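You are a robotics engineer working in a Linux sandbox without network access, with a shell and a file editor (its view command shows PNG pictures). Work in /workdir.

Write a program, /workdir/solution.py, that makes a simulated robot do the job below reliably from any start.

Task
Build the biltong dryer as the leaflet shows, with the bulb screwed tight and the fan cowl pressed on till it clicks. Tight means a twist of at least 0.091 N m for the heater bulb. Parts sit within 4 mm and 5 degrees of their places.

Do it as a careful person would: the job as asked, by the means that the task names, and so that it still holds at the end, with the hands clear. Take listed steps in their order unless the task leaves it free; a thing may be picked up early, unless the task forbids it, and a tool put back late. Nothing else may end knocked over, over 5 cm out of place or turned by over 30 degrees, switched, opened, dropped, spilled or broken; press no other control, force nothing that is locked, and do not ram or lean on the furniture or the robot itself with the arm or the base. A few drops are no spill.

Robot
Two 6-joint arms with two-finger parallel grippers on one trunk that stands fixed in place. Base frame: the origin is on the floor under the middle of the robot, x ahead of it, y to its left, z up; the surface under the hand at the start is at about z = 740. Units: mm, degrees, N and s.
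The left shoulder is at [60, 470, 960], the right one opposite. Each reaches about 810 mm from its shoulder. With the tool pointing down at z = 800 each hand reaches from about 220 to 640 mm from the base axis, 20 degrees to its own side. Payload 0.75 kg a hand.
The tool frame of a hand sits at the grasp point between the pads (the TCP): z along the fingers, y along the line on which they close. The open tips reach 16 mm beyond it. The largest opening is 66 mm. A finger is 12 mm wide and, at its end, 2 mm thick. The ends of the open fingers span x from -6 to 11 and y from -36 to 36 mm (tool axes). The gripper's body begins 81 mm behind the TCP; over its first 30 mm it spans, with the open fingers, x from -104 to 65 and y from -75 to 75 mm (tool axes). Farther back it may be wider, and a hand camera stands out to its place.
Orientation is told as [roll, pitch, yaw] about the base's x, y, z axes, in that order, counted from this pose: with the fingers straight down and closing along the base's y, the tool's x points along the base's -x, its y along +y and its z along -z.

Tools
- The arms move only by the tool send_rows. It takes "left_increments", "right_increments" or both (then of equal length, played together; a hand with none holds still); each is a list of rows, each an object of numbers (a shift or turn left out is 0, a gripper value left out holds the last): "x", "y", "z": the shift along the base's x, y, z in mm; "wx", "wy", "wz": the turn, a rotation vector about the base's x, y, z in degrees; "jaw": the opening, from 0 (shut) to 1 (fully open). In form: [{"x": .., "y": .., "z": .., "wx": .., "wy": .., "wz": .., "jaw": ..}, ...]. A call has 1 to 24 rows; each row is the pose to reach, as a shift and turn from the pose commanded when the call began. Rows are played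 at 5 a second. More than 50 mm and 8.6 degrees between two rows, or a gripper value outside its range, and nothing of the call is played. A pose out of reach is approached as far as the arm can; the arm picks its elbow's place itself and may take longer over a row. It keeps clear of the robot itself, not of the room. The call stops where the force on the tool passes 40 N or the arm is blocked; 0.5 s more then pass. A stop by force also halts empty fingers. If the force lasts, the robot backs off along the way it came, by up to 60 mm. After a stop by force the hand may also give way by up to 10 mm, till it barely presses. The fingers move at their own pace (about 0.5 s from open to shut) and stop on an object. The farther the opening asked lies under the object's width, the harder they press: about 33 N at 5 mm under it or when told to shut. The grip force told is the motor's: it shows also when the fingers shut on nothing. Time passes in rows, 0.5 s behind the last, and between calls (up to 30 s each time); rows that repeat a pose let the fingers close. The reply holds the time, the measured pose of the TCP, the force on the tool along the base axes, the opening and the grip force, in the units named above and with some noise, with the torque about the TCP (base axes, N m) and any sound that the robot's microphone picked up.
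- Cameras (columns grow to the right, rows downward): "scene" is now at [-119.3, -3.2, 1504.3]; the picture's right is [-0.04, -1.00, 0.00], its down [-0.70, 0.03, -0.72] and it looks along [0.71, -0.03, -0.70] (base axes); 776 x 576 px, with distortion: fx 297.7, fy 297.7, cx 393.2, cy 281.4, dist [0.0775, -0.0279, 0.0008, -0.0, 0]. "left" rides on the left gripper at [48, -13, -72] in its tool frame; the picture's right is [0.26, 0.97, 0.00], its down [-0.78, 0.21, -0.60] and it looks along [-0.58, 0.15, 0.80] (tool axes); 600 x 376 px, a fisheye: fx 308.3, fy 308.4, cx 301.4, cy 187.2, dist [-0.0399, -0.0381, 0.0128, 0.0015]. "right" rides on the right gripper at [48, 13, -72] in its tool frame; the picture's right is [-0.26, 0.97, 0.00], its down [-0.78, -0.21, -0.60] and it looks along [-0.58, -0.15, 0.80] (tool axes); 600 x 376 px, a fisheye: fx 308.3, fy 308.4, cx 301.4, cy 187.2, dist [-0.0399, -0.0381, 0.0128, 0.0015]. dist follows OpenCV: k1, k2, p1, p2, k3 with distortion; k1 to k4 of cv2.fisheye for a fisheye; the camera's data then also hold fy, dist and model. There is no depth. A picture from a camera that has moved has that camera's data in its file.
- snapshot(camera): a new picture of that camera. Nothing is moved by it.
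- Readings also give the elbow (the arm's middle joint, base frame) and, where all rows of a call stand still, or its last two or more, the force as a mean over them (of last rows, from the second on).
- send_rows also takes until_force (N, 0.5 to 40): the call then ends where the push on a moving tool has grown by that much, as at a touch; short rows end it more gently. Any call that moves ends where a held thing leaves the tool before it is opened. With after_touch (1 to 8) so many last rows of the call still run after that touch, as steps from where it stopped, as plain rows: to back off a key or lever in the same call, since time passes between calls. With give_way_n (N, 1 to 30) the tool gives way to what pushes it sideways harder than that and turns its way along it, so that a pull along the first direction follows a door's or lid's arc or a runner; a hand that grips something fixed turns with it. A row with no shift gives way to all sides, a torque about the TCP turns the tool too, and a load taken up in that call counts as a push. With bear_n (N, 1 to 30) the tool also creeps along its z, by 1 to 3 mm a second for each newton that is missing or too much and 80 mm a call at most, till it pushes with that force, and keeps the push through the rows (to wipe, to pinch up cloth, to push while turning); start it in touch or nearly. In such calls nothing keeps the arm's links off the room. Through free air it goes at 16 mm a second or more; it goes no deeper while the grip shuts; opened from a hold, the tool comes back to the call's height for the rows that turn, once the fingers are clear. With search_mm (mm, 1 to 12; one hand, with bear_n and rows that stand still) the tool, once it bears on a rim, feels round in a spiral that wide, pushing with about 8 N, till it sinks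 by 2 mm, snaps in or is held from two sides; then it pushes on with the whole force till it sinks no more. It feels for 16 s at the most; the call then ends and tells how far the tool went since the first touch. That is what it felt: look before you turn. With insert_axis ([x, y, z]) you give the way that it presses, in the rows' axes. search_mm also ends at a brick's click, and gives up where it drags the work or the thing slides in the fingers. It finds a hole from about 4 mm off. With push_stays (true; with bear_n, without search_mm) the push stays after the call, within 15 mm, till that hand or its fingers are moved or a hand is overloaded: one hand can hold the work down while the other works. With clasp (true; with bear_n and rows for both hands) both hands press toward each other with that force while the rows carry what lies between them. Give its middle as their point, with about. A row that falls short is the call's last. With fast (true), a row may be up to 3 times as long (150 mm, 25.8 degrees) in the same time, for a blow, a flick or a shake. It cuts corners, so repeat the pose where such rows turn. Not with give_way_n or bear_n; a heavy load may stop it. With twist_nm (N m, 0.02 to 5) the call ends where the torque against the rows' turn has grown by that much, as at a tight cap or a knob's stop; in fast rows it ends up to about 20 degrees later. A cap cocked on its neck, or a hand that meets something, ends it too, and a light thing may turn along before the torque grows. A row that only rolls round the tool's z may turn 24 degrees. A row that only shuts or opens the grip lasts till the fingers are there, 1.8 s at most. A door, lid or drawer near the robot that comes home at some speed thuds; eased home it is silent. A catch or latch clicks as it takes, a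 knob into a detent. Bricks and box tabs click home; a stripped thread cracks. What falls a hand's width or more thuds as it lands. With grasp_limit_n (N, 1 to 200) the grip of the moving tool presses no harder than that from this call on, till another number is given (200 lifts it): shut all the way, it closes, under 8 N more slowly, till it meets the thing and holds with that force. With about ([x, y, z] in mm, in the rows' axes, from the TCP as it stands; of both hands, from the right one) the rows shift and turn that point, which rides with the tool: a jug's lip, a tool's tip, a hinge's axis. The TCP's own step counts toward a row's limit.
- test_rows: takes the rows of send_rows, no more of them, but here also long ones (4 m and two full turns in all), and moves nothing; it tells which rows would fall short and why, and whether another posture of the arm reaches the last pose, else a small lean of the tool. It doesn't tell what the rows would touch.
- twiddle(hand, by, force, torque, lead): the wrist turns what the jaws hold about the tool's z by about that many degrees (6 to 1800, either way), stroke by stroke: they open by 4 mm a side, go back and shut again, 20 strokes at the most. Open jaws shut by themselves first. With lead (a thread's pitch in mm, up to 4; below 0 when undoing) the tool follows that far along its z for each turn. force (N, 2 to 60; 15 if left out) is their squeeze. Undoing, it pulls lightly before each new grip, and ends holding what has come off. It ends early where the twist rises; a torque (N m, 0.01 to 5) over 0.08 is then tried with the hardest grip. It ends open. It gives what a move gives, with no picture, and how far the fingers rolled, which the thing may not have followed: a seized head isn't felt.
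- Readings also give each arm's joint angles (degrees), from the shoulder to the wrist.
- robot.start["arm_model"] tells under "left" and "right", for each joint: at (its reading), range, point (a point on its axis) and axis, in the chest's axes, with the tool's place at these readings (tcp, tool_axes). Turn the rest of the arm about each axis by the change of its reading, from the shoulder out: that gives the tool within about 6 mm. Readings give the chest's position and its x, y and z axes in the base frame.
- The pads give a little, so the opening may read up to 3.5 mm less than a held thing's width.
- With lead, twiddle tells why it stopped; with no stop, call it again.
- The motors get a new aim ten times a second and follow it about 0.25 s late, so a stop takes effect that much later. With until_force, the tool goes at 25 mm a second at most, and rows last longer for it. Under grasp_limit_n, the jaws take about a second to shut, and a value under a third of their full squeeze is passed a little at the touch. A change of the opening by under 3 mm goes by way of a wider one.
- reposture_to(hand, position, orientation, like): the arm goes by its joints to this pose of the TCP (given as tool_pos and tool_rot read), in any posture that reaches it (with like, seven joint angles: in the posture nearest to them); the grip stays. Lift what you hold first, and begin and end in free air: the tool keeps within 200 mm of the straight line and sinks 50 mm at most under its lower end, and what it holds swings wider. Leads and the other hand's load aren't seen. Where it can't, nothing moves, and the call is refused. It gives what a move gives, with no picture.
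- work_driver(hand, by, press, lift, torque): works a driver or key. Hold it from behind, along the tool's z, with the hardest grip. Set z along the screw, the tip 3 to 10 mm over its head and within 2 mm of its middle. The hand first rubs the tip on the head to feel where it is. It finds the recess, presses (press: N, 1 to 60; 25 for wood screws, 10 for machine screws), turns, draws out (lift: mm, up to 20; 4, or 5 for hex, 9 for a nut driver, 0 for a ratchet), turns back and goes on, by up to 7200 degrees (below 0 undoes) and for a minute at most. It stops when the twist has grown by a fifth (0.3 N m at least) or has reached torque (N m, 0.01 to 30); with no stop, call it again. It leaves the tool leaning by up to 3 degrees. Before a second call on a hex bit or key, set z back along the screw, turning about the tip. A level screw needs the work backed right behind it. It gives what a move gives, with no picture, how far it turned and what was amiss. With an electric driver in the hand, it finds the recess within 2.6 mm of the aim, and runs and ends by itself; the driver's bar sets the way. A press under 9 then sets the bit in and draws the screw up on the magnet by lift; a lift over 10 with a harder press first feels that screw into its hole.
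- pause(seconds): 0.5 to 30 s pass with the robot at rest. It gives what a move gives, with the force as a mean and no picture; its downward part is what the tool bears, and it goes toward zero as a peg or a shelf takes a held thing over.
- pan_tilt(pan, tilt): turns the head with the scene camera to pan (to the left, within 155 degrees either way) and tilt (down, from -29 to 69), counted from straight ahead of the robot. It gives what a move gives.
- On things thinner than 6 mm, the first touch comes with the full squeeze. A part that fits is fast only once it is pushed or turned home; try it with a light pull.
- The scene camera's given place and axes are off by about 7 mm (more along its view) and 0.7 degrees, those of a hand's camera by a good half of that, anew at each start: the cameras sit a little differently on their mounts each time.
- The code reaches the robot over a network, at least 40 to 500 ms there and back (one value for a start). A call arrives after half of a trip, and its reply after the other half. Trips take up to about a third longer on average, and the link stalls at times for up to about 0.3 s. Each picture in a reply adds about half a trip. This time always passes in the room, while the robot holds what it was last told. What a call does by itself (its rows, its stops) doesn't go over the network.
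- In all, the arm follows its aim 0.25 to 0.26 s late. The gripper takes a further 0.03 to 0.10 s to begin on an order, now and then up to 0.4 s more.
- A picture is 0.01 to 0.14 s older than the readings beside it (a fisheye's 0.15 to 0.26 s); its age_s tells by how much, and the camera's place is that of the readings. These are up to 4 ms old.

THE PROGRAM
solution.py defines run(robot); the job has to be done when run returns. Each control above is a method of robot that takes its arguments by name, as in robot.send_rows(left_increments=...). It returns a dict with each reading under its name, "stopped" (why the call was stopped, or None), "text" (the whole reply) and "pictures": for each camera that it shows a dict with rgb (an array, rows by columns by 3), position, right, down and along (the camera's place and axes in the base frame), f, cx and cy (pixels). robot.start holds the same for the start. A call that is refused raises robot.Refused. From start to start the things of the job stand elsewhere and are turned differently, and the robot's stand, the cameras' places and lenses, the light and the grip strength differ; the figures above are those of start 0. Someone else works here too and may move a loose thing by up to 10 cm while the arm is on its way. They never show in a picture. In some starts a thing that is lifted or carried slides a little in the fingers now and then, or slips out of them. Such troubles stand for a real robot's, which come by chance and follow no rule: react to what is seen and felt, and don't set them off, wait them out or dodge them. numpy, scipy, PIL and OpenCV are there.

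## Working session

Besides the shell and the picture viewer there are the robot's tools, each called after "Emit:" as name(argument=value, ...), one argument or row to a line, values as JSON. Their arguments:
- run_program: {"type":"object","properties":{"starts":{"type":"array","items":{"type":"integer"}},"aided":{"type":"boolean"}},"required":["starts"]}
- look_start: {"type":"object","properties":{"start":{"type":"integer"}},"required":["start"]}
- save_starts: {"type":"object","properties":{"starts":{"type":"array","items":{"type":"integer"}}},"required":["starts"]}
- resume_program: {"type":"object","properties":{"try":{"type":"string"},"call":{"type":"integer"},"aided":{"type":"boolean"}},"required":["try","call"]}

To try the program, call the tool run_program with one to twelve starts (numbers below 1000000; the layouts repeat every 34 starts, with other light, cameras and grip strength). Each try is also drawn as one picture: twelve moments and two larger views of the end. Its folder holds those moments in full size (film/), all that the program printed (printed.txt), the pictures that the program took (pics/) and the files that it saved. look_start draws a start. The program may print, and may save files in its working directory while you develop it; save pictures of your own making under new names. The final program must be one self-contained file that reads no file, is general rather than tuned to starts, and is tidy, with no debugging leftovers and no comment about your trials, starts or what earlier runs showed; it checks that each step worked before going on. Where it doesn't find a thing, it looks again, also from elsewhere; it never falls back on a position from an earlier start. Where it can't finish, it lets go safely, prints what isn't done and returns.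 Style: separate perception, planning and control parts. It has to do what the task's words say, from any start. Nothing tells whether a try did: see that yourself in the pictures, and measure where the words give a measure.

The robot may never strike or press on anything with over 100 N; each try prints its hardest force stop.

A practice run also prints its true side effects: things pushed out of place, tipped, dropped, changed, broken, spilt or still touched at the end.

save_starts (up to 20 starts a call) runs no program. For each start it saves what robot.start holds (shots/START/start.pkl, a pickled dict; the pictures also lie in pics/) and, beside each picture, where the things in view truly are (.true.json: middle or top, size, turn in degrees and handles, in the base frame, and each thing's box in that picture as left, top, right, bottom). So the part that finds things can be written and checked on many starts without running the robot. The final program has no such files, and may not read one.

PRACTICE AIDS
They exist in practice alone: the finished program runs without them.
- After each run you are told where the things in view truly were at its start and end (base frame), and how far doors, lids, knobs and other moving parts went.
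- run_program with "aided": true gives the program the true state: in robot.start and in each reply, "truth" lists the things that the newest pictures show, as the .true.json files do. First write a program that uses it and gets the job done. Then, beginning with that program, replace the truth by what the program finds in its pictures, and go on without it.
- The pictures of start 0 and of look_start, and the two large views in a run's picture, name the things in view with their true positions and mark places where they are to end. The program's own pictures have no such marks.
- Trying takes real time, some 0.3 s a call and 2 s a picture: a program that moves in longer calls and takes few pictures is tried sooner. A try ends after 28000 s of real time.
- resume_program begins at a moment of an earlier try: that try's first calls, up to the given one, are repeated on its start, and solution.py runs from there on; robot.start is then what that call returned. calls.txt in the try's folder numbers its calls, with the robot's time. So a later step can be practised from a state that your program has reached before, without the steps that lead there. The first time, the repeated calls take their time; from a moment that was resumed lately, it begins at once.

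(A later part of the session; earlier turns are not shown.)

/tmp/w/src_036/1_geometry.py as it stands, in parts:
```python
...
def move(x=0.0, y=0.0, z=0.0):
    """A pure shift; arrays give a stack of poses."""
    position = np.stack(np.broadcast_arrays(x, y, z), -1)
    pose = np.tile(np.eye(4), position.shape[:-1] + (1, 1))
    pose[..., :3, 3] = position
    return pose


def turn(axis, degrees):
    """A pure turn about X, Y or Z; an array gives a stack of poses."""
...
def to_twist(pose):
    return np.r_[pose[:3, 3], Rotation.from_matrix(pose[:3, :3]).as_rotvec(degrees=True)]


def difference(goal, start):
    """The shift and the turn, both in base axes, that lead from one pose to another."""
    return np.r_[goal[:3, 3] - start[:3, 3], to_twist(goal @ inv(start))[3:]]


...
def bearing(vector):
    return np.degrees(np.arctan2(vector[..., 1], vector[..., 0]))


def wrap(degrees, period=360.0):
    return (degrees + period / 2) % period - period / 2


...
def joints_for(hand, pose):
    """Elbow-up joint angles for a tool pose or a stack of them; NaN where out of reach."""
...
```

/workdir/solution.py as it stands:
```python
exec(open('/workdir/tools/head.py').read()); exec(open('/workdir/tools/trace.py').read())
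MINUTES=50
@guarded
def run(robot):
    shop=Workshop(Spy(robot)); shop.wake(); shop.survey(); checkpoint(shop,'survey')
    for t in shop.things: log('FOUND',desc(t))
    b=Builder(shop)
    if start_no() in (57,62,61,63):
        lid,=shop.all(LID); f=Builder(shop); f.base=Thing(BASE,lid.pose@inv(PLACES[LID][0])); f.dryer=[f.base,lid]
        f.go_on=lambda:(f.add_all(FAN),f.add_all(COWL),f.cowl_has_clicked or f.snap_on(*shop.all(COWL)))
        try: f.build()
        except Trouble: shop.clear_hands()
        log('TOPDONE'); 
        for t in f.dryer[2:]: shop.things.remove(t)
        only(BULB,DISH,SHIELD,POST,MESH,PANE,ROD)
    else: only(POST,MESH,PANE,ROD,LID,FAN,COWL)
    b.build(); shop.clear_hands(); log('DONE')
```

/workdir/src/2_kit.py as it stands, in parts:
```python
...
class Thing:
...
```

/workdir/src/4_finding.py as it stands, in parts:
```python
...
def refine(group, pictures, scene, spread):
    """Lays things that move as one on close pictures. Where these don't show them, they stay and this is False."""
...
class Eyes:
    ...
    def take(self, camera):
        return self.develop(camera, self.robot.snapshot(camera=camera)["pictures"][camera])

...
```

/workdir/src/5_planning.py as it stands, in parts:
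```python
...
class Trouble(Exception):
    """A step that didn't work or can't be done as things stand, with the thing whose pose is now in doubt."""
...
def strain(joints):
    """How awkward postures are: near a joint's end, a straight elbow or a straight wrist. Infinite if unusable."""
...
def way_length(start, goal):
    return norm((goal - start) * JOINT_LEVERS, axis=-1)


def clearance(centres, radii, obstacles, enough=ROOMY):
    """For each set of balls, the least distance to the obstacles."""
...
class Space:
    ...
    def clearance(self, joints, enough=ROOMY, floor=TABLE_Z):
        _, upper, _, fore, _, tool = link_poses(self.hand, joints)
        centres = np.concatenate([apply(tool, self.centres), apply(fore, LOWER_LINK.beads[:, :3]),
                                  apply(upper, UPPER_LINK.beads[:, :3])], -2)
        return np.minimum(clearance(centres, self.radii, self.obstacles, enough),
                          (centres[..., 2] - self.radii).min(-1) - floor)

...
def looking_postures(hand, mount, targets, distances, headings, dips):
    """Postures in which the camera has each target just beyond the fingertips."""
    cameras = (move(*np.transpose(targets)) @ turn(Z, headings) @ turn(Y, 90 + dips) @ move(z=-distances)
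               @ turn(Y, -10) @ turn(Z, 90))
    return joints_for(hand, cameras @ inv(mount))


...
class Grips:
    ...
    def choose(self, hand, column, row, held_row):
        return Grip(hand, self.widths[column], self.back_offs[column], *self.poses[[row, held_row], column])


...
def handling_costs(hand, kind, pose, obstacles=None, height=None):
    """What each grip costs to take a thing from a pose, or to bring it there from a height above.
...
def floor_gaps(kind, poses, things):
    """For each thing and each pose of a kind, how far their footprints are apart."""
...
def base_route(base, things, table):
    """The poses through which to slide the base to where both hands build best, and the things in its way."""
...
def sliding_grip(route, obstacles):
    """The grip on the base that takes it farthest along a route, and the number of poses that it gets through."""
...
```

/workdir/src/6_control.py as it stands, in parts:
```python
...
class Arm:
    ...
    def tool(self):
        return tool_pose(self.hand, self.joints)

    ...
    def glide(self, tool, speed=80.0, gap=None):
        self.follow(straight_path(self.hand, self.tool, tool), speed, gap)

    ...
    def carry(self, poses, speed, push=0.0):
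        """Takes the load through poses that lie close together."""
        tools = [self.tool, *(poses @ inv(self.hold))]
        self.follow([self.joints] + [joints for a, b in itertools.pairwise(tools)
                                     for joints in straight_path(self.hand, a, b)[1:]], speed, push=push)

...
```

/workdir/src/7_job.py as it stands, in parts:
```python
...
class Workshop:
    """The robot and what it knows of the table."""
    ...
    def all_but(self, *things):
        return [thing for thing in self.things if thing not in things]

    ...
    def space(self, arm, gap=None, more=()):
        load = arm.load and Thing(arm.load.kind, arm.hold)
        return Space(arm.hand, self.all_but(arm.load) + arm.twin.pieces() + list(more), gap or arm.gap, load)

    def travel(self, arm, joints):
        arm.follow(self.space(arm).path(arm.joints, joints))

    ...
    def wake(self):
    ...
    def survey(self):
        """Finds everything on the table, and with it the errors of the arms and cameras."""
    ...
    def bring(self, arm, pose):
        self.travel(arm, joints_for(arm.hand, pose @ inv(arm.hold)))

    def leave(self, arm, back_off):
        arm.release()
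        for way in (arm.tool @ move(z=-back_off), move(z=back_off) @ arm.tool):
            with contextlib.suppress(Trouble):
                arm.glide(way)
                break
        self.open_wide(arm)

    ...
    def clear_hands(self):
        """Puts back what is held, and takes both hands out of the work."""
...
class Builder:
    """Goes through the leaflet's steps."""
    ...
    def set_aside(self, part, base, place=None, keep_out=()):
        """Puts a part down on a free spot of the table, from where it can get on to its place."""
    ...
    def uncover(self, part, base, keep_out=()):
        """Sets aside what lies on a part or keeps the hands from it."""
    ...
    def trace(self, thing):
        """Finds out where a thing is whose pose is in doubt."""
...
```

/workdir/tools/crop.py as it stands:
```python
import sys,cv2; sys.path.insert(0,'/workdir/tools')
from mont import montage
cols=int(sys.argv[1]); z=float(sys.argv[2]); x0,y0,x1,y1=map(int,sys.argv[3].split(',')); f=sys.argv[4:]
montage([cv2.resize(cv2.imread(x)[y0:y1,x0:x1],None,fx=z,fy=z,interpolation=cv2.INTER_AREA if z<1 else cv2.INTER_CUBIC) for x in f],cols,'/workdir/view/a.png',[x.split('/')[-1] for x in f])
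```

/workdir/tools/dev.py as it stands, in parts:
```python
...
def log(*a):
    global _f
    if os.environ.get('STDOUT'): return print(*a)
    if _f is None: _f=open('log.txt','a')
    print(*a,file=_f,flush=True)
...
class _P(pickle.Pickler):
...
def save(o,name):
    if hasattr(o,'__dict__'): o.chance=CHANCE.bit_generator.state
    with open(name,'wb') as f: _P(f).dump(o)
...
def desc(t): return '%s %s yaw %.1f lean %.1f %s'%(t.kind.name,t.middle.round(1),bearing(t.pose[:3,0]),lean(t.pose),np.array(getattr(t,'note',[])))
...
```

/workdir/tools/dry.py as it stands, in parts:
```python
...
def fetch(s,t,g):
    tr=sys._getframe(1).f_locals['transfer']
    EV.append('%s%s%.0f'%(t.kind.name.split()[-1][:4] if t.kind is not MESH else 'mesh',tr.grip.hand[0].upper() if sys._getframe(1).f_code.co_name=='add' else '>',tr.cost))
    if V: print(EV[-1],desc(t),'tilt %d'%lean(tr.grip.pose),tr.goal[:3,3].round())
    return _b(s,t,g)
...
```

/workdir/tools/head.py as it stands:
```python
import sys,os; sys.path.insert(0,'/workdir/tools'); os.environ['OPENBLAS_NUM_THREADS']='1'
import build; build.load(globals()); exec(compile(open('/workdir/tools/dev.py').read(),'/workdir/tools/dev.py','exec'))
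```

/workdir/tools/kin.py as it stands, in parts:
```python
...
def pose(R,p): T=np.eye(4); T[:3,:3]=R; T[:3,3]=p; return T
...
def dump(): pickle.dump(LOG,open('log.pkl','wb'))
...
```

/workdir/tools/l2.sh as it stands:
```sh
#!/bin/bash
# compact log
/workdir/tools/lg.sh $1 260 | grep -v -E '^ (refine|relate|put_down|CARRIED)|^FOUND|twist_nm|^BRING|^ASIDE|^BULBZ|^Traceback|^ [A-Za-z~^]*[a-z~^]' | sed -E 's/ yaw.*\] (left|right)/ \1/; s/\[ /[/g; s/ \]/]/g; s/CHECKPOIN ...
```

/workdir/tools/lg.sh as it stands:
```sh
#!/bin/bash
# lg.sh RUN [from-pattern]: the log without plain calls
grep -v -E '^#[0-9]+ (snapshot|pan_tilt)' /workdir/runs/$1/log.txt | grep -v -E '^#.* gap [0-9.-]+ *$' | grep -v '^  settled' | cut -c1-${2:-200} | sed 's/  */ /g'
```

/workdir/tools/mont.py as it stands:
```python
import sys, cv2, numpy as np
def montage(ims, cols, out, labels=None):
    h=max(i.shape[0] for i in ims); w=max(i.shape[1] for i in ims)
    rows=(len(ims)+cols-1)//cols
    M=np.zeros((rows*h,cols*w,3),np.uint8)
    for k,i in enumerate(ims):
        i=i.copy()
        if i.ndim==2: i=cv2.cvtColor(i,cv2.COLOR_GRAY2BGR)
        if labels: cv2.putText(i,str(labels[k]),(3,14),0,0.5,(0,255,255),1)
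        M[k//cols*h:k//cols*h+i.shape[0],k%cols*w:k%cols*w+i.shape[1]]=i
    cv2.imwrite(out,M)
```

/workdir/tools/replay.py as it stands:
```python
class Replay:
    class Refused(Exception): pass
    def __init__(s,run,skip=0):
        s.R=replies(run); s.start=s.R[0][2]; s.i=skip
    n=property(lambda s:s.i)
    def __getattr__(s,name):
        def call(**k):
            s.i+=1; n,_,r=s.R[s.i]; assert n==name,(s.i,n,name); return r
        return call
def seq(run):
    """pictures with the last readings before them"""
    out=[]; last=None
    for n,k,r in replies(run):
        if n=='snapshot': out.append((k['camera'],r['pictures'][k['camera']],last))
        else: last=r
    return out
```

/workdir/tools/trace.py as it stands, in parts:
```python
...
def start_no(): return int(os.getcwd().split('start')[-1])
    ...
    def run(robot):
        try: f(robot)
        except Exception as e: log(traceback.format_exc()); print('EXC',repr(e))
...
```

```bash
cd /workdir; for s in 34 35 38 42 43 44 57 61 62 63; do echo "=== $s"; tools/l2.sh 037_start$s | sed '/TAKE lid.*  S /,$d' | sed -E 's/\.[0-9]?([] ])/\1/g; s/-0([] ])/0\1/g; s/ CK.*//; s/CHECK [a-z ]*/C/; s/  S /S/g' | awk '{n=gsub(/S\[/,"S[")} /TROUBLE/||/^#/||n>3||/TAKE fan/{print; next} {c++} END{print c" plain"}' | cut -c1-520; done
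```

```text
=== 34
TROUBLE no grip takes the mesh panel to its place 
TROUBLE no grip takes the mesh panel to its place 
TROUBLE no grip takes the mesh panel to its place 
TROUBLE no grip takes the mesh panel to its place 
TROUBLE no grip takes the mesh panel to its place <run_path>.Trouble: no grip takes the mesh panel to its place  
9 plain
=== 35
#92 send l 18 cpu0 t249 [631.6, 242.0, 788] F [-8.3, 5.8, 0] gap 0 stopped in row 18 (left hand): the held thing left the tool; CM  
TROUBLE the base slipped out of the fingers REFOUND base [664 260 763] yaw -39 lean 0 [0.81 0.91] 
TROUBLE the fingers missed the rod REFOUND rod [397 580 741] yaw 14 lean 0 [0.92 0.94] C[398 -82 -187 0 0 86] 
18 plain
=== 38
TROUBLE the base isn't where it was REFOUND base [601 6 763] yaw 5 lean 0 [0.72 0.92] 
TAKE post [556 -308 844] right tilt 22 roll 0S[2 3 46 0 0 0]S[-4 5 33 11 11 0]S[0 0 23 12 12 0]S[3 8 47 0 0 -1]S[4 -2 35 -11 -11 0]S[0 0 24 -13 -12 0] IN [0 2 1 0 0 0] C[0 0 0 0 0 0]
TAKE notched pane [541 324 836] left tilt 30 roll 7S[1 0 186 0 0 0]S[-10 12 179 0 0 -6]  SPAN [-179 1]S[0 0 113 0 0 0]  SPAN [-174 8]S[0 1 117 0 0 0]  SPAN [-173 5]S[0 0 113 0 0 0]  SPAN [-174 8]S[-2 2 189 0 0 0]S[11 12 176 0 0 5]  SPAN [-179 0]S[0 0 113 0 0 0]  SPAN [-171 7]S[0 0 116 0 0 0]  SPAN [-173 8]S[0 0 113 0 0 0]  SPAN [-169 4]S[-2 3 188 0 0 0]S[-10 12 177 0 0 -6]  SPAN [-179 0]S[0 0 112 0 0 0]  SPAN [-172 5]S[0 0 113 0 0 0]  SPAN [-172 7]S[0 1 117 0 0 0]  SPAN [-172 5] 
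TROUBLE the notched pane doesn't go inS[0 2 184 0 0 0]S[-11 12 178 0 0 -5]  SPAN [-179 0]S[-1 0 112 0 0 0]  SPAN [-180 0] IN [-1 1 0 0 0 0] C[0 0 0 0 0 0]
TAKE notched pane [581 319 836] left tilt 16 roll 7S[3 0 184 0 0 0]S[-11 11 176 0 0 -5]  SPAN [-180 0]S[0 0 115 0 0 0]  SPAN [-176 -3]S[0 0 116 0 0 0]  SPAN [-177 -1]S[0 0 116 0 0 0]  SPAN [-176 -1]S[1 -1 187 0 0 0]S[11 11 178 0 0 5]  SPAN [-179 0]S[0 0 112 0 0 0]  SPAN [-177 -1]S[0 0 117 0 0 0]  SPAN [-175 0]S[0 0 115 0 0 0]  SPAN [-175 0]S[2 -1 187 0 0 0]S[-11 11 178 0 0 -5]  SPAN [-179 0]S[0 0 114 0 0 0]  SPAN [-176 -2]S[0 0 114 0 0 0]  SPAN [-175 0]S[0 0 116 0 0 0]  SPAN [-176 0] 
TROUBLE the notched pane doesn't go inS[0 -1 185 0 0 0]S[-12 11 178 0 0 -5]  SPAN [-179 -1]S[0 0 115 0 0 0]  SPAN [-178 -1] IN [0 0 0 0 0 0] C[-1 0 0 0 0 0]
TROUBLE the rod doesn't sit in its place REFOUND rod [387 75 930] yaw 77 lean 0 [0 0.95] C[4 -1 1 0 0 0] 
13 plain
=== 42
#103 send l 17 cpu0 t262 [437.3, 170.5, 787] F [-4.4, 2.8, 0] gap 0 stopped in row 13 (left hand): the held thing left the tool; CM  
TROUBLE the base slipped out of the fingers REFOUND base [478 151 763] yaw 0 lean 0 [0 0] 
TAKE post [557 -192 845] right tilt 37 roll 0S[0 4 43 0 0 0]S[-4 3 32 11 11 0]S[0 0 22 12 12 0]S[4 8 47 0 0 0]S[4 -2 37 -11 -11 0]S[0 -1 22 -13 -12 0]S[3 2 47 0 0 -1]S[-4 4 31 11 11 0]S[-1 1 20 13 12 0] IN [-1 0 0 0 0 0] C[0 0 0 0 0 0]
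TAKE mesh panel [547 346 836] left tilt 29 roll 0S[1 1 188 0 0 0]S[12 11 177 0 0 9]  SPAN [110 0]S[1 3 121 0 0 2]  SPAN [111 -9]S[0 3 116 0 0 1]  SPAN [112 -12]S[0 3 115 0 0 1]  SPAN [113 -13]S[-2 5 187 0 -1 -1]S[12 11 178 0 0 9]  SPAN [109 0]S[1 0 115 0 0 0]  SPAN [109 0] IN [2 0 1 0 0 0] C[0 0 0 0 0 0]
16 plain
=== 43
TAKE post [656 -175 844] right tilt 45 roll 0S[0 1 44 0 0 0]S[6 1 35 11 -11 0]S[0 1 21 12 -13 0]S[5 0 46 0 1 -2]S[6 0 35 11 -11 0]S[0 0 22 11 -12 0] IN [1 0 -2 0 0 0] C[1 0 0 0 0 -5]
TAKE notched pane [627 431 836] left tilt 10 roll 6S[-2 0 182 0 0 0]S[11 12 177 0 0 5]  SPAN [179 1]S[0 0 113 0 0 0]  SPAN [169 0]S[-1 0 114 0 0 0]  SPAN [170 1]S[0 0 115 0 0 0]  SPAN [179 0] IN [1 0 0 0 0 0] C[0 0 0 0 0 0]
16 plain
=== 44
#61 send l 23 cpu0 t168 [531.9, 104.1, 797] F [-5.9, 5.2, 0] gap 0 stopped in row 21 (left hand): the held thing left the tool; CM  
TROUBLE the base slipped out of the fingers REFOUND base [505 108 763] yaw 6 lean 0 [0.87 0.94] 
TAKE post [647 -149 845] right tilt 75 roll 0S[2 0 43 0 0 0]S[4 -5 33 -11 -11 0]S[0 -1 22 -12 -11 0]S[0 -1 22 -12 -12 0]S[0 0 21 -12 -11 0] IN [1 0 0 0 0 0] C[0 0 0 0 0 0]
15 plain
=== 57
TAKE fan [265 -271 750] right tilt 14 roll 0 
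TAKE fan [292 22 752] left tilt 14 roll 0S[0 1 28 0 -1 0]S[-3 -2 25 -10 9 0]S[1 1 15 -10 10 0] IN [3 0 1 0 0 0] C[0 0 1 0 0 0] AttributeError: Can't get local object 'run.<locals>.<lambda>'  
1 plain
=== 61
TAKE fan [291 -235 750] right tilt 22 roll 1 
TAKE fan [353 24 753] left tilt 14 roll 0S[0 0 29 0 0 0]S[-2 -3 26 -10 10 0]S[1 1 16 -10 9 0] IN [1 2 1 0 0 0] C[0 0 1 0 0 0] AttributeError: Can't get local object 'run.<locals>.<lambda>'  
1 plain
=== 62
TAKE fan [282 -439 751] right tilt 14 roll 0 
TAKE fan [271 62 753] left tilt 7 roll 0S[0 1 30 0 0 0]S[-5 1 18 -1 10 0]S[5 2 20 -10 10 0]S[5 5 20 -7 9 0]S[5 5 20 -9 9 0]S[6 6 35 -9 9 0]S[3 -2 27 -9 -9 0]S[0 1 12 -11 -10 0] IN [0 0 2 0 0 0] C[0 0 1 0 -1 0] AttributeError: Can't get local object 'run.<locals>.<lambda>'  
1 plain
=== 63
TAKE fan [397 -265 751] right tilt 37 roll -2 
TAKE fan [351 43 751] left tilt 22 roll 0S[0 0 33 0 0 0]S[4 4 26 10 -11 0]S[-1 -1 16 10 -9 0] IN [-2 -3 1 0 0 0] C[0 0 0 0 0 0] AttributeError: Can't get local object 'run.<locals>.<lambda>'  
1 plain
```

```bash
cd /workdir; R=runs/037_start38; grep -E 'post_tops|SPAN|TAKE notch|TROUBLE' $R/log.txt | sed -n '/notched/,$p' | head -44 | cut -c1-130 | sed 's/  */ /g' | paste - - | cut -c1-200; ls $R/o_*post_tops.jpg | xargs -n1 basename | cut -c3-6 | tr '\n' ' '
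```

```text
TAKE notched pane [541.2 324. 836.1] yaw -96.3 lean 0.1 [] left tilt 30 roll 7	 post_tops post:0.00(0)/0.59(134) post:0.68(74)/0.70(49) (0 0 0 -0.6 0.3 -1.1) (-0.1 0 0 0 0 0.6)
 SPAN [-179.2 1.7]	 post_tops post:0.00(1)/0.29(96) post:0.58(22)/0.64(54) (-0.1 0 0 -2.7 1.7 -0.2) (0 0 0 -0.1 -0.1 0.3)
 SPAN [-174.5 8.3]	 post_tops post:0.00(0)/0.28(92) post:0.62(22)/0.66(57) (-0.1 -0.1 0 -1.7 2.1 -0.5) (0 0 0 0.1 0 0.6)
 SPAN [-173.3 5.6]	 post_tops post:0.00(0)/0.27(91) post:0.69(28)/0.38(56) (-0.1 -0.1 0 -2.6 1.7 -0.1) (0 0.1 0 0 -0.1 0.1)
 SPAN [-174.6 8.1]	 post_tops post:0.00(0)/0.52(119) post:0.70(46)/0.68(56) (0.1 0 0 0 0.2 -1.7) (-0.1 0 0 0 0 1.1)
 SPAN [-179. -0.]	 post_tops post:0.00(0)/0.34(89) post:0.70(29)/0.70(57) (0 0 0 -2.5 2.6 0) (0 0 0 0 -0.1 0.2)
 SPAN [-171.5 7.7]	 post_tops post:0.00(0)/0.33(88) post:0.63(23)/0.69(55) (-0.1 0 0 -2.8 1.8 -0.4) (0 0 0 0 -0.1 0.8)
 SPAN [-173.9 8.6]	 post_tops post:0.00(0)/0.30(90) post:0.68(21)/0.54(53) (0 0 0 -1.3 3.3 0) (0 0 0 0 -0.1 0.2)
 SPAN [-169.3 4.3]	 post_tops post:0.00(0)/0.50(145) post:0.60(74)/0.53(49) (0 0 0 0.1 0.2 -2.1) (0 0 0 0 0 0.6)
 SPAN [-179.3 -0.2]	 post_tops post:0.00(0)/0.35(85) post:0.74(35)/0.69(57) (-0.1 -0.1 0 -1.8 2.3 -0.5) (0 0 0 0 0 0.5)
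 SPAN [-172.8 5.6]	 post_tops post:0.00(0)/0.29(89) post:0.68(33)/0.50(54) (0 0 0 -2.3 2.3 -0.2) (0 0 0 0 0 0.1)
 SPAN [-172.6 7.3]	 post_tops post:0.00(0)/0.29(101) post:0.56(23)/0.69(57) (-0.1 -0.1 0 -1.7 2.3 -0.4) (0 0 0 0 0 0.6)
 SPAN [-172.6 5.2]	TROUBLE the notched pane doesn't go in
 post_tops post:0.00(0)/0.52(202) post:0.79(73)/0.65(99) (0 0 0 0.1 0 -0.1) (0 0.1 0 0 -0.1 0.9)	 SPAN [-179.8 -0.4]
 post_tops post:0.00(1)/0.47(164) post:0.64(21)/0.63(98) (0 0 0 -0.1 0 -0.3) (0 0 0 0 0 0.5)	 SPAN [-180.1 0.1]
TAKE notched pane [581. 319.6 836.1] yaw -96.3 lean 0.1 [] left tilt 16 roll 7	 post_tops post:0.81(44)/0.52(19) post:0.00(0)/0.41(28) (0 0 0 0.1 0 -1.5) (0 0 0 0.1 -0.1 0.1)
 SPAN [-180.4 0. ]	 post_tops post:0.50(8)/0.57(17) post:0.00(0)/0.36(7) (0 0 0 -0.1 -0.8 0.5) (0 0 0 1 0.2 0)
 SPAN [-176.9 -3.6]	 post_tops post:0.67(8)/0.52(23) post:0.00(0)/0.46(9) (0 0 0 -0.1 -1.1 -0.2) (0 0 0 0.2 -0.2 0)
 SPAN [-177.2 -1. ]	 post_tops post:0.62(9)/0.46(22) post:0.00(0)/0.27(7) (0 0 0 0.1 -1.1 0.1) (0 0 0 0.6 0.2 0.1)
 SPAN [-176.1 -1.7]	 post_tops post:0.88(86)/0.54(35) post:0.00(0)/0.43(31) (0 0.1 0 0 -0.1 0.1) (0 0 0 0.2 0 0.1)
 SPAN [-179.5 -0.8]	 post_tops post:0.71(10)/0.36(18) post:0.00(0)/0.25(8) (0 0.1 0 -0.4 -0.9 -0.2) (0 0 0 0.1 -0.1 0.1)
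 SPAN [-177.3 -1.7]	 post_tops post:0.64(10)/0.42(22) post:0.00(0)/0.35(16) (0 0 0 0 -1.3 0) (0 0 0 0 0.1 0.2)
0235 0242 0268 0274 0299 0308 0313 0316 0327 0333 0337 0340 0347 0353 0356 0362 0373 0384 0409 0416 0420 0425 0434 0440 0444 0448 0460 0465 0469 0473 0488 0495 
```

```bash
cd /workdir; R=runs/037_start38; python tools/crop.py 2 0.62 1200,0,2400,752 $R/o_{0299,0308,0416,0495}_post_tops.jpg
```

```text
(no output)
```

View /workdir/view/a.png

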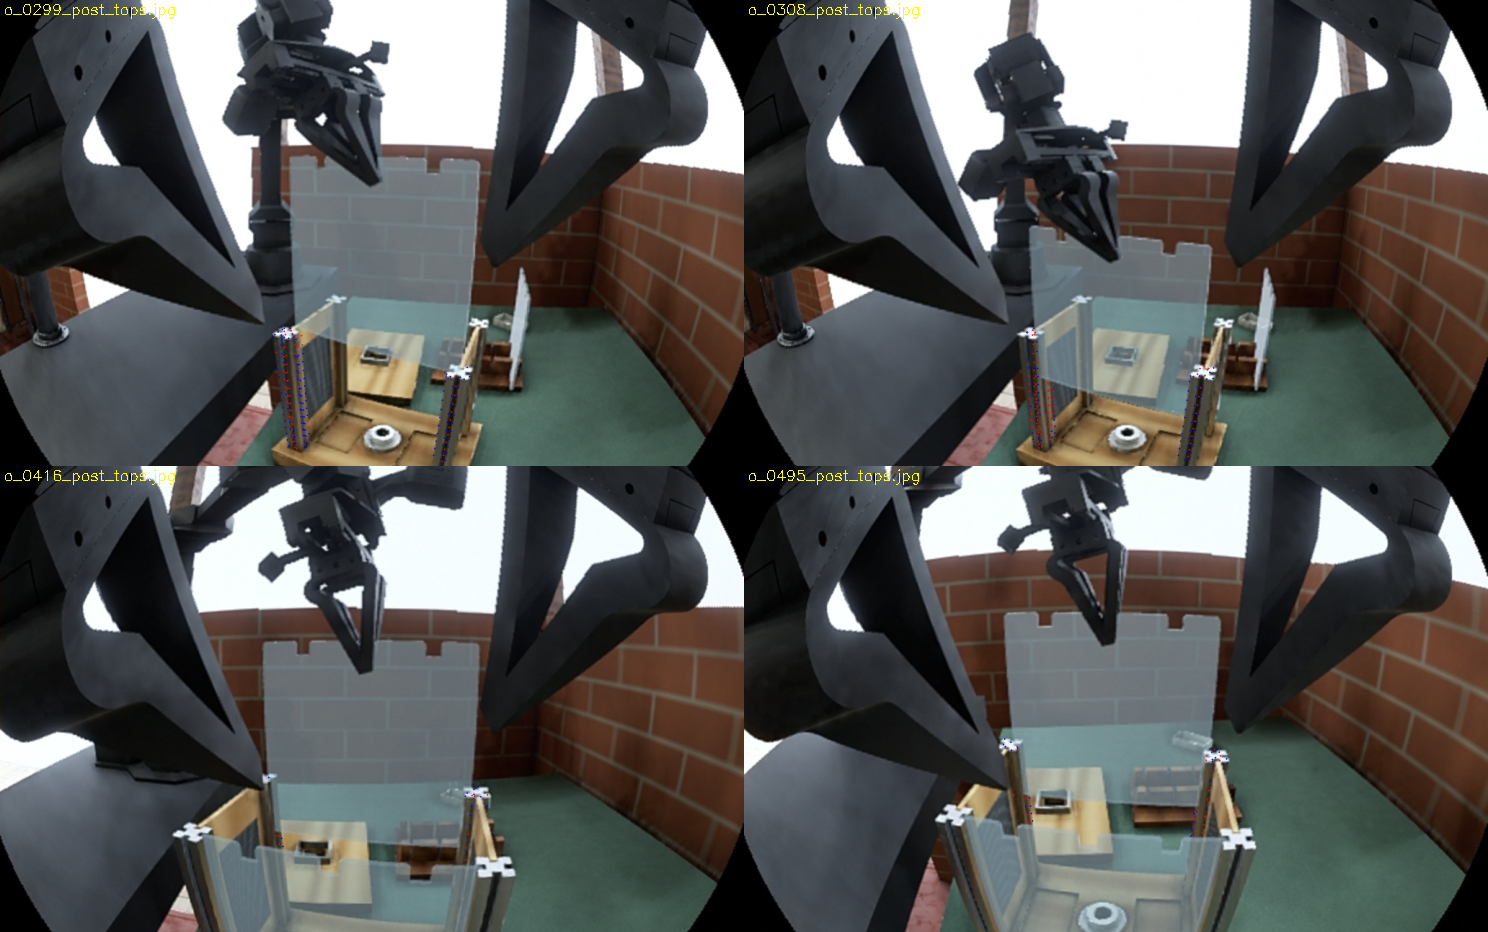

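```bash
cd /workdir; cat tools/build.py; cp -r src /tmp/w/src_037; cp solution.py /tmp/w/sol_037.py
cat > tools/dump.py <<'E'
# dump.py SOLUTION RUN... : replays runs (SRC=their sources) and dumps the arguments of the fitting calls
exec(open('/workdir/tools/head.py').read().replace('import build;','import build;'))
sol=open(sys.argv[1]).read().split('\n',1)[1]; RUN=sys.argv[2]
exec(open('/workdir/tools/trace.py').read()); exec(open('/workdir/tools/replay.py').read())
os.makedirs('/tmp/w/d/'+RUN,exist_ok=True); os.chdir('/tmp/w/d/'+RUN)
shot=lambda *a:None; ck=lambda *a:None
rp=Replay(RUN)
class Spy:
    def __new__(c,r,n=0): return r
class Args: pass
def dumping(name):
    f=globals()[name]
    def g(*a):
        who=sys._getframe(1).f_code.co_name
        with open('%04d_%s_%s.pkl'%(rp.n,name,who),'wb') as o: _P(o).dump(a)
        return f(*a)
    globals()[name]=g
for n in('relate','post_tops'): dumping(n)
checkpoint=lambda *a:None
exec(sol); run(rp)
E
```

```text
import glob
def source(upto='9'): return ''.join(open(f).read() for f in sorted(glob.glob('/workdir/src/*.py')) if f.split('/')[-1][0]<=upto)
def load(g,upto='9'):
    for f in sorted(glob.glob('/workdir/src/*.py')):
        if f.split('/')[-1][0]<=upto: exec(compile(open(f).read(),f,'exec'),g)
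```

```bash
cd /workdir; cat src/3_vision.py; df -h /tmp /workdir | cat
```

```text
# ======================================================================================
# Perception: pictures, colours, and fitting shapes to them
# ======================================================================================

TABLE_RGB = np.array([106.0, 135.0, 119.0])
# Each colour as a path from lit to shaded through (log red/green, log blue/green, log lightness).
COLOUR_PATHS = {
    GREEN: [(-0.21, -0.10, 5.2), (-0.23, -0.20, 4.1), (-0.18, -0.18, 3.6)],
    WOOD: [(0.07, -0.19, 5.45), (0.17, -0.42, 5.15), (0.29, -0.62, 4.5), (0.28, -0.70, 3.9)],
    BROWN: [(0.27, -0.24, 5.0), (0.38, -0.33, 4.3), (0.45, -0.35, 3.5)],
    RED: [(0.65, -0.02, 5.0), (1.10, -0.10, 4.4), (1.30, -0.15, 3.6)],
    WHITE: [(0.0, 0.0, 5.6), (0.02, -0.07, 5.2), (0.0, -0.04, 4.9)],
    BLACK: [(-0.02, 0.02, 4.3), (0.02, -0.04, 2.2)],
    BLUE: [(-0.11, 0.03, 5.3), (-0.14, 0.02, 4.9)],
}


def colour_table():
    """How much each of 64 x 64 x 64 balanced RGB values looks like each colour, from 0 to 1."""
    rgb = grid(*[np.arange(2, 256, 4)] * 3).astype(np.float32)
    logs = np.log(rgb + 8)
    scale = np.array([0.055, 0.075, 0.35], np.float32)
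    feature = np.c_[logs[:, 0] - logs[:, 1], logs[:, 2] - logs[:, 1], np.log(rgb.mean(1) + 8)] / scale
    gaps = np.full((len(COLOUR_PATHS), len(rgb)), np.inf, np.float32)
    for colour, path in COLOUR_PATHS.items():
        for a, b in itertools.pairwise(np.float32(path) / scale):
            along = np.clip((feature - a) @ (b - a) / np.sum((b - a) ** 2), 0, 1)
            gaps[colour] = np.minimum(gaps[colour], norm(feature - a - along[:, None] * (b - a), axis=1))
    odds = np.exp(-1.5 * (gaps - gaps.min(0)))
    dark = np.clip((170 - rgb.mean(1)) / 110, 0, 1)
    bright = np.clip((rgb.min(1) - 115) / 100, 0, 1)
    return np.vstack([odds / odds.sum(0), dark, bright, 0 * dark]).astype(np.float16).reshape(-1, 64, 64, 64)


COLOUR_TABLE = colour_table()


def likeness(colour, rgb):
    cell = np.clip(rgb, 0, 255).astype(np.uint8) >> 2
    return COLOUR_TABLE[colour, cell[..., 0], cell[..., 1], cell[..., 2]].astype(np.float32)


def camera_pose(data):
    """The camera's pose as the robot gives it."""
    u, _, v = np.linalg.svd(np.array([data["right"], data["down"], data["along"]]).T)
    pose = move(*data["position"])
    pose[:3, :3] = u @ v
    return pose


class Picture:
    """A picture with its lens, its pose, and the parts of the robot that screen things in it."""

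    def __init__(self, data, pose, arms=(), fingers=(), reading=None):
        self.pose, self.arms, self.reading = pose, list(arms), reading
        self.finger_places = [inv(pose) @ finger.pose for finger in fingers]
        self.rgb = np.ascontiguousarray(data["rgb"], np.uint8)
        self.size = np.array(self.rgb.shape[1::-1])
        self.focal = np.array([data["f"], data.get("fy", data["f"])])
        self.centre = np.array([data["cx"], data["cy"]])
        self.fisheye = data.get("model") == "fisheye"
        self.bend = np.asarray(data.get("dist", np.zeros(5)), float)
        self.gain = np.ones(3, np.float32)

    @property
    def eye(self):
        return self.pose[:3, 3]

    @property
    def screens(self):
        return [Thing(FINGER, self.pose @ place) for place in self.finger_places] + self.arms

    def _stretch(self, radius):
        powers = self.bend if self.fisheye else self.bend[[0, 1, 4]]
        return np.polyval(np.r_[powers[::-1], 1.0], np.minimum(radius, 1.7) ** 2)

    def project(self, points):
        local = (points - self.eye) @ self.pose[:3, :3]
        aside = np.hypot(local[..., 0], local[..., 1]) + 1e-9
        radius = np.arctan2(aside, local[..., 2]) if self.fisheye else aside / np.maximum(local[..., 2], 1.0)
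        return local[..., :2] * (radius * self._stretch(radius) / aside)[..., None] * self.focal + self.centre

    def rays(self, pixels):
        flat = (pixels - self.centre) / self.focal
        radius = bent = norm(flat, axis=-1)
        for _ in range(6):
            radius = bent / self._stretch(radius)
        angle = (radius if self.fisheye else np.arctan(radius))[..., None]
        return np.concatenate([unit(flat) * np.sin(angle), np.cos(angle)], -1) @ self.pose[:3, :3].T

    def contains(self, pixels):
        inside = np.all((pixels > 3) & (pixels < self.size - 4), -1)
        return inside & (norm(pixels - self.centre, axis=-1) < 0.97 * self.focal[0]) if self.fisheye else inside

    def sample(self, pixels):
        """Balanced RGB at a 2-D array of pixel positions."""
        found = cv2.remap(self.rgb, pixels.astype(np.float32), None, cv2.INTER_CUBIC, borderMode=cv2.BORDER_REPLICATE)
        return found * self.gain

    def balance(self, earlier):
        """Sets the gain so that the table gets its usual colour. A camera's cast is found only once."""
        pixels = self.project(grid(np.arange(250, 800, 12), np.arange(-550, 650, 12), [TABLE_Z]))
        pixels = np.vstack([self.centre, pixels[self.contains(pixels)]])
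        rgb = self.sample(pixels[None])[0] + 1
        if earlier is None:
            rgb = rgb[rgb[:, 1] >= min(70, rgb[:, 1].max())]
            greenness = rgb[:, 1] / rgb[:, 0]
            table = rgb[greenness >= np.quantile(greenness, 0.8) - 0.07]
            self.gain = np.float32(TABLE_RGB / np.median(table, 0))
        else:
            table = (rgb * earlier)[likeness(GREEN, rgb * earlier) > 0.6]
            exposure = TABLE_RGB[1] / np.median(table[:, 1]) if len(table) > 100 else 1.0
            self.gain = np.float32(earlier * np.clip(exposure, 0.7, 1.3))


def first_hits(things, eye, rays):
    """For each ray: how far it goes, the colour that it meets, and the index of the thing."""
    depth, colour, owner = np.full(len(rays), np.inf), np.full(len(rays), GREEN), np.full(len(rays), -1)
    for index, thing in enumerate(things):
        offset = thing.middle - eye
        near = np.flatnonzero(offset @ offset - np.maximum(rays @ offset, 0) ** 2 < thing.kind.radius ** 2)
        if len(near):
            axes = thing.pose[:3, :3]
            local_eye, local_rays = (eye - thing.pose[:3, 3]) @ axes, rays[near] @ axes
            for solid in thing.kind.solids:
                reach = solid.depth(local_eye, local_rays)
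                nearer = reach < depth[near]
                hit = near[nearer]
                depth[hit], colour[hit], owner[hit] = reach[nearer], solid.colour, index
    return depth, colour, owner


class Outline:
    """Points on those edges of a thing that a picture should show, and where it does show them."""

    def __init__(self, picture, thing, scene):
        self.picture, self.thing = picture, thing
        eye = apply(inv(thing.pose), picture.eye)[0]
        pieces = [(solid, solid.outline(eye)) for solid in thing.kind.solids if solid.colour != UNSEEN]
        edges = np.vstack([found for _, found in pieces])
        source = np.concatenate([np.full(len(found), i) for i, (_, found) in enumerate(pieces)])
        lengths = norm(unit(edges[:, 0] - eye) - unit(edges[:, 1] - eye), axis=1) * picture.focal[0]
        ends = np.cumsum(lengths)
        spacing = np.clip(ends[-1] / 150, 1.5, 6.0)
        along = np.arange(spacing / 2, ends[-1], spacing)
        edge = np.searchsorted(ends, along)
        span = edges[edge, 0] - edges[edge, 1]
        self.points = edges[edge, 1] + span * ((ends[edge] - along) / lengths[edge])[:, None]
        self.colours = np.array([solid.colour for solid, _ in pieces])[source[edge]]
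        inward = np.array([solid.corners.mean(0) for solid, _ in pieces])[source[edge]] - self.points
        pixels = self.pixels()
        self.normals = unit(self.pixels(0.1 * unit(span)) - pixels)[:, ::-1] * [1, -1]
        self.normals *= np.sign(np.sum(self.normals * (self.pixels(0.01 * inward) - pixels), 1))[:, None]
        shown = picture.contains(pixels) & self._stands_out(pixels, scene, norm(self.points - eye, axis=1))
        self.points, self.colours, self.normals = self.points[shown], self.colours[shown], self.normals[shown]
        self.seen_at, self.seen = pixels[shown], np.zeros(shown.sum(), bool)

    def pixels(self, offset=0.0):
        return self.picture.project(apply(self.thing.pose, self.points + offset))

    def _stands_out(self, pixels, scene, distance):
        """Whether each point is unhidden, and has another colour beside it."""
        things = [self.thing] + [other for other in scene + self.picture.screens if other is not self.thing]
        rays = self.picture.rays(np.vstack([pixels + step * self.normals for step in (0.6, -2.5, 3.0)]))
        depth, colour, owner = (found.reshape(3, -1) for found in first_hits(things, self.picture.eye, rays))
        screened = np.any((owner > 0) & (depth < distance - 20), 0)
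        return (owner[0] == 0) & (colour[0] == self.colours) & (colour[1] != self.colours) & ~screened

    def match(self, reach):
        """Looks up to reach pixels either way for the step into each edge's own colour."""
        if not len(self.points):
            return
        steps = np.arange(-reach - 2, reach + 2.01, 0.5)
        pixels = self.pixels()
        rgb = self.picture.sample(pixels[:, None] + self.normals[:, None] * steps[:, None])
        total = np.cumsum(likeness(self.colours[:, None], rgb), 1)
        total = np.c_[np.zeros(len(total)), total]
        rise = (total[:, 9:] - total[:, 5:-4] - total[:, 4:-5] + total[:, :-9]) / 4
        contrast = norm(rgb[:, 6:-2] - rgb[:, 2:-6], axis=2)
        rise = np.where(self.colours[:, None] == METAL, contrast / (contrast + 50), rise)
        best = np.argmax(rise * (1 - 0.3 * (steps[4:-4] / reach) ** 2), 1)
        self.seen = rise[np.arange(len(best)), best] > 0.2
        self._sharpen(pixels + self.normals * steps[4:-4][best, None])

    def _sharpen(self, pixels):
        """Finds each edge to a fraction of a pixel, in a mix of the channels that shading changes least."""
        steps = np.arange(-3, 3.01, 0.5)
        rgb = self.picture.sample(pixels[:, None] + self.normals[:, None] * steps[:, None])
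        rgb = 160 * (rgb / 160) ** 1.5
        sides = np.stack([rgb[:, -4:-1].mean(1), rgb[:, 1:4].mean(1)], 2)
        clutter = 15.0 ** 2 * np.eye(3) + 0.12 ** 2 * sides @ sides.transpose(0, 2, 1)
        value = (rgb @ np.linalg.solve(clutter, sides[..., :1] - sides[..., 1:]))[..., 0]
        slope = value[:, 4:] - value[:, :-4] + value[:, 3:-1] - value[:, 1:-3]
        peak, row = 1 + np.argmax(slope[:, 1:-1], 1), np.arange(len(slope))
        before, at, after = slope[row, peak - 1], slope[row, peak], slope[row, peak + 1]
        offset = steps[2:-2][peak] + np.clip(0.25 * (before - after) / np.minimum(before - 2 * at + after, -1e-9), -0.5, 0.5)
        self.seen_at = pixels + self.normals * offset[:, None]
        self.seen &= self.picture.contains(self.seen_at)

    def misses(self, offset=0.0):
        """How far inside the edge that was seen each point lies, in pixels."""
        return np.sum((self.pixels(offset) - self.seen_at) * self.normals, 1)

    def slopes(self, misses):
        """How the misses change with a twist of the thing about the base's origin."""
        local = np.stack([(self.misses(0.01 * axis) - misses) / 0.01 for axis in np.eye(3)], 1)
        push = local @ self.thing.pose[:3, :3].T
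        return np.c_[push, np.cross(apply(self.thing.pose, self.points), push)]

    def agreeing(self):
        return self.seen & (np.abs(self.misses()) < 1.3)


class Freedom:
    """How far things or pictures may together lie off their poses: along and about a frame's axes."""

    def __init__(self, members, frame, spread):
        self.members, self.frame = members, frame
        self.spread = np.array(spread, float)
        self.used = np.zeros(len(spread))
        self.covariance = np.diag(self.spread ** 2)

    def screws(self, _member):
        return screws(self.frame)

    def shift(self, step):
        change = self.frame @ from_twist(step) @ inv(self.frame)
        self.frame, self.used = change @ self.frame, self.used + step
        for member in self.members:
            member.pose = change @ member.pose


def fit(pictures, things, freedoms, scene, reaches):
    """Uses the freedoms to lay the things' edges on those in the pictures. Returns the outlines."""
    bounds = np.cumsum([0] + [len(freedom.spread) for freedom in freedoms])
    blocks = [slice(a, b) for a, b in itertools.pairwise(bounds)]
    stiffness = np.concatenate([freedom.spread for freedom in freedoms]) ** -2.0
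    for reach in reaches:
        outlines = [Outline(picture, thing, scene) for picture in pictures for thing in things]
        links = []
        for outline in outlines:
            outline.match(reach)
            link = np.zeros((6, bounds[-1]))
            for freedom, block in zip(freedoms, blocks):
                for member, sign in ((outline.thing, 1), (outline.picture, -1)):
                    if member in freedom.members:
                        link[:, block] += sign * freedom.screws(member)
            links.append(link)
        for tolerance in (0.6 * reach, 0.4 * reach, 0.3 * reach):
            normal = np.diag(stiffness)
            pull = -stiffness * np.concatenate([freedom.used for freedom in freedoms])
            for outline, link in zip(outlines, links):
                if outline.seen.any():
                    misses = outline.misses()
                    slopes = outline.slopes(misses)
                    weighted = slopes.T * (outline.seen / (tolerance ** 2 + misses ** 2) * 0.5)
                    normal += link.T @ (weighted @ slopes) @ link
                    pull -= link.T @ (weighted @ misses)
            covariance = inv(normal)
            step = covariance @ pull
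            for freedom, block in zip(freedoms, blocks):
                freedom.shift(step[block])
                freedom.covariance = covariance[block, block]
    return outlines


class Calibration:
    """An arm's joint offsets and the true mount of its camera. It serves fit as a freedom."""

    def __init__(self, hand):
        self.hand = hand
        self.given_mount = (move(48.45, -12.87 * SIDE[hand], -72.37 + 0.33 * SIDE[hand])
                            @ turn(Z, 165.16 * SIDE[hand]) @ turn(Y, 36.64) @ turn(Z, -90))
        self.mount = self.given_mount
        self.members, self.rough_poses = [], []
        self.spread = np.array([3.0] * 6 + [0.3] * 3 + [0.25] * 3)
        self.used = np.zeros(12)
        self.covariance = np.diag(self.spread ** 2)

    @property
    def offsets(self):
        return self.used[:6]

    def true_tool(self, reading):
        return tool_pose(self.hand, reading + self.offsets)

    def camera(self, reading):
        return self.true_tool(reading) @ self.mount

    def screws(self, picture):
        return np.c_[joint_screws(self.hand, picture.reading + self.offsets), screws(self.true_tool(picture.reading))]

    def shift(self, step):
        tools = [self.true_tool(picture.reading) for picture in self.members]
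        self.used = self.used + step
        self.mount = from_twist(step[6:]) @ self.mount
        for picture, old in zip(self.members, tools):
            picture.pose = self.true_tool(picture.reading) @ from_twist(step[6:]) @ inv(old) @ picture.pose

    def learn(self, picture):
        """Takes in a picture whose pose is roughly known, and sets the offsets that best explain all such poses."""
        self.members.append(picture)
        self.rough_poses.append(picture.pose)

        def misses(offsets):
            self.used[:6] = offsets
            return np.r_[offsets / self.spread[:6], np.ravel([
                difference(pose, self.camera(member.reading)) / (4, 4, 4, 0.8, 0.8, 0.8)
                for member, pose in zip(self.members, self.rough_poses)])]

        self.used[:6] = least_squares(misses, self.offsets + 0.01, loss="soft_l1", f_scale=2).x
        for member in self.members:
            member.pose = self.camera(member.reading)
Filesystem      Size  Used Avail Use% Mounted on
/dev/vda        252G  6.9G   75G   9% /
/dev/vda        252G  6.9G   75G   9% /
```

```bash
cd /workdir; cat > tools/build.py <<'E'
import glob,os
SRC=os.environ.get('SRC','/workdir/src')
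def source(): return ''.join(open(f).read() for f in sorted(glob.glob(SRC+'/*.py')))
def load(g):
    for f in sorted(glob.glob(SRC+'/*.py')): exec(compile(open(f).read(),f,'exec'),g)
E
(for s in 38 35 37 42 43 44 34; do SRC=/tmp/w/src_037 STDOUT=1 nice python tools/dump.py /tmp/w/sol_037.py 037_start$s > /tmp/w/dump$s.txt 2>&1; done) >/dev/null 2>&1 &
cat > solution.py <<'E'
exec(open('/workdir/tools/head.py').read()); exec(open('/workdir/tools/trace.py').read())
MINUTES=14
def weigh(arm,robot,step=12):
    home=arm.tool; out=[]
    for dz in (step,0,-step,0):
        goal=move(z=dz)@home; arm.glide(goal,40); out.append((robot.last[arm.hand+'_ft_force'][2],*difference(arm.tool,goal)))
    log('WEIGH',arm.load and arm.load.kind.name,np.array(out[1]),np.array(out[3]))
def under(shop,kind):
    t,=shop.all(kind); hand=min(HANDS,key=lambda h:handling_costs(h,kind,t.pose,shop.all_but(t)).min())
    c=handling_costs(hand,kind,t.pose,shop.all_but(t))+GRIPS[kind].costs; i,j=np.unravel_index(c.argmin(),c.shape)
    arm=shop.fetch(t,GRIPS[kind].choose(hand,j,i,i)); 
    p=t.pose.copy(); p[:3,3]=(400,60*SIDE[hand],1040); p=min(p@turn(Z,np.arange(0,360,15)),key=lambda q:np.nan_to_num(strain(joints_for(hand,q@inv(arm.hold))),nan=1e9)+way_length(arm.joints,joints_for(hand,q@inv(arm.hold)))/1000); shop.bring(arm,p)
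    weigh(arm,shop.robot); w=arm.twin
    for n in range(4):
        k=4000; J=looking_postures(w.hand,w.calibration.mount,t.pose[:3,3]+np.zeros((k,3)),bearing(t.middle-SHOULDER[w.hand])+CHANCE.uniform(-70,70,k),CHANCE.uniform(150,230,k)+40*(kind is LID),CHANCE.uniform(-60,-20,k))
        if n%2: J[:,5]=wrap(J[:,5]+180,360)*0+J[:,5]
        J=J[np.isfinite(strain(J))][:800]; J=J[shop.space(w).clearance(J)>22]; log('views',len(J))
        if len(J):
          with contextlib.suppress(Trouble):
            shop.travel(w,J[0]); pics=[shop.eyes.take(hand),shop.eyes.take(w.hand)]; save((pics,t,shop.things),'under%d.pkl'%n)
    shop.clear_hands()
def set_base(self):
        shop, base = self.shop, self.base
        route, in_way = base_route(base, shop.things, shop.table)
        keep_out = [Thing(BASE, pose) for pose in route[::-2]]
        for thing in in_way:
            if floor_gaps(BASE, route, [thing]).min() < 10:
                self.uncover(thing, route[-1], keep_out)
                self.set_aside(thing, route[-1], keep_out=keep_out)
        log('ROUTE',len(route),desc(Thing(BASE,route[-1])))
        BASE.mass=0.65
        while len(route) > 1:
            grip, count = sliding_grip(route, shop.all_but(base))
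            arm = shop.take(base, grip); h0=arm.hold
            def look(tag):
                refine([base],[shop.eyes.take(arm.hand)],shop.things,(5,5,5,4,4,4)); log(tag,desc(base),'slid',to_twist(inv(h0)@inv(arm.tool)@base.pose).round(1),[(t['centre'],t['yaw'],t['tilt']) for t in shop.robot.truth if t['name']=='dryer base']); base.pose=arm.tool@arm.hold
            arm.carry(move(z=[14])@route[0],30); look('LIFTED')
            for leg in np.array_split(route[count - 1:0:-2][::-1], 1 + count // 14):
                arm.carry(move(z=14)@leg, 80); arm.origin = leg[-1]; look('LEG')
            arm.glide(move(z=10)@arm.tool,30); weigh(arm,shop.robot); look('END')
            arm.carry(move(z=[-3])@route[count-1],30)
            base.pose, route = route[count - 1], route[count - 1:]
            shop.leave(arm, grip.back_off); weigh(arm,shop.robot)
            if not refine([base], [shop.eyes.take(arm.hand)], shop.things, ON_TABLE):
                raise Trouble("the base didn't get to where it was slid", base)
            log('SET',desc(base))
@guarded
def run(robot):
    shop=Workshop(Spy(robot)); shop.wake(); shop.survey(); checkpoint(shop,'survey')
    b=Builder(shop); n=start_no()
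    if n in (38,45): under(shop,LID)
    elif n in (43,47): under(shop,COWL)
    else: set_base(b)
E
```

```text
(no output)
```

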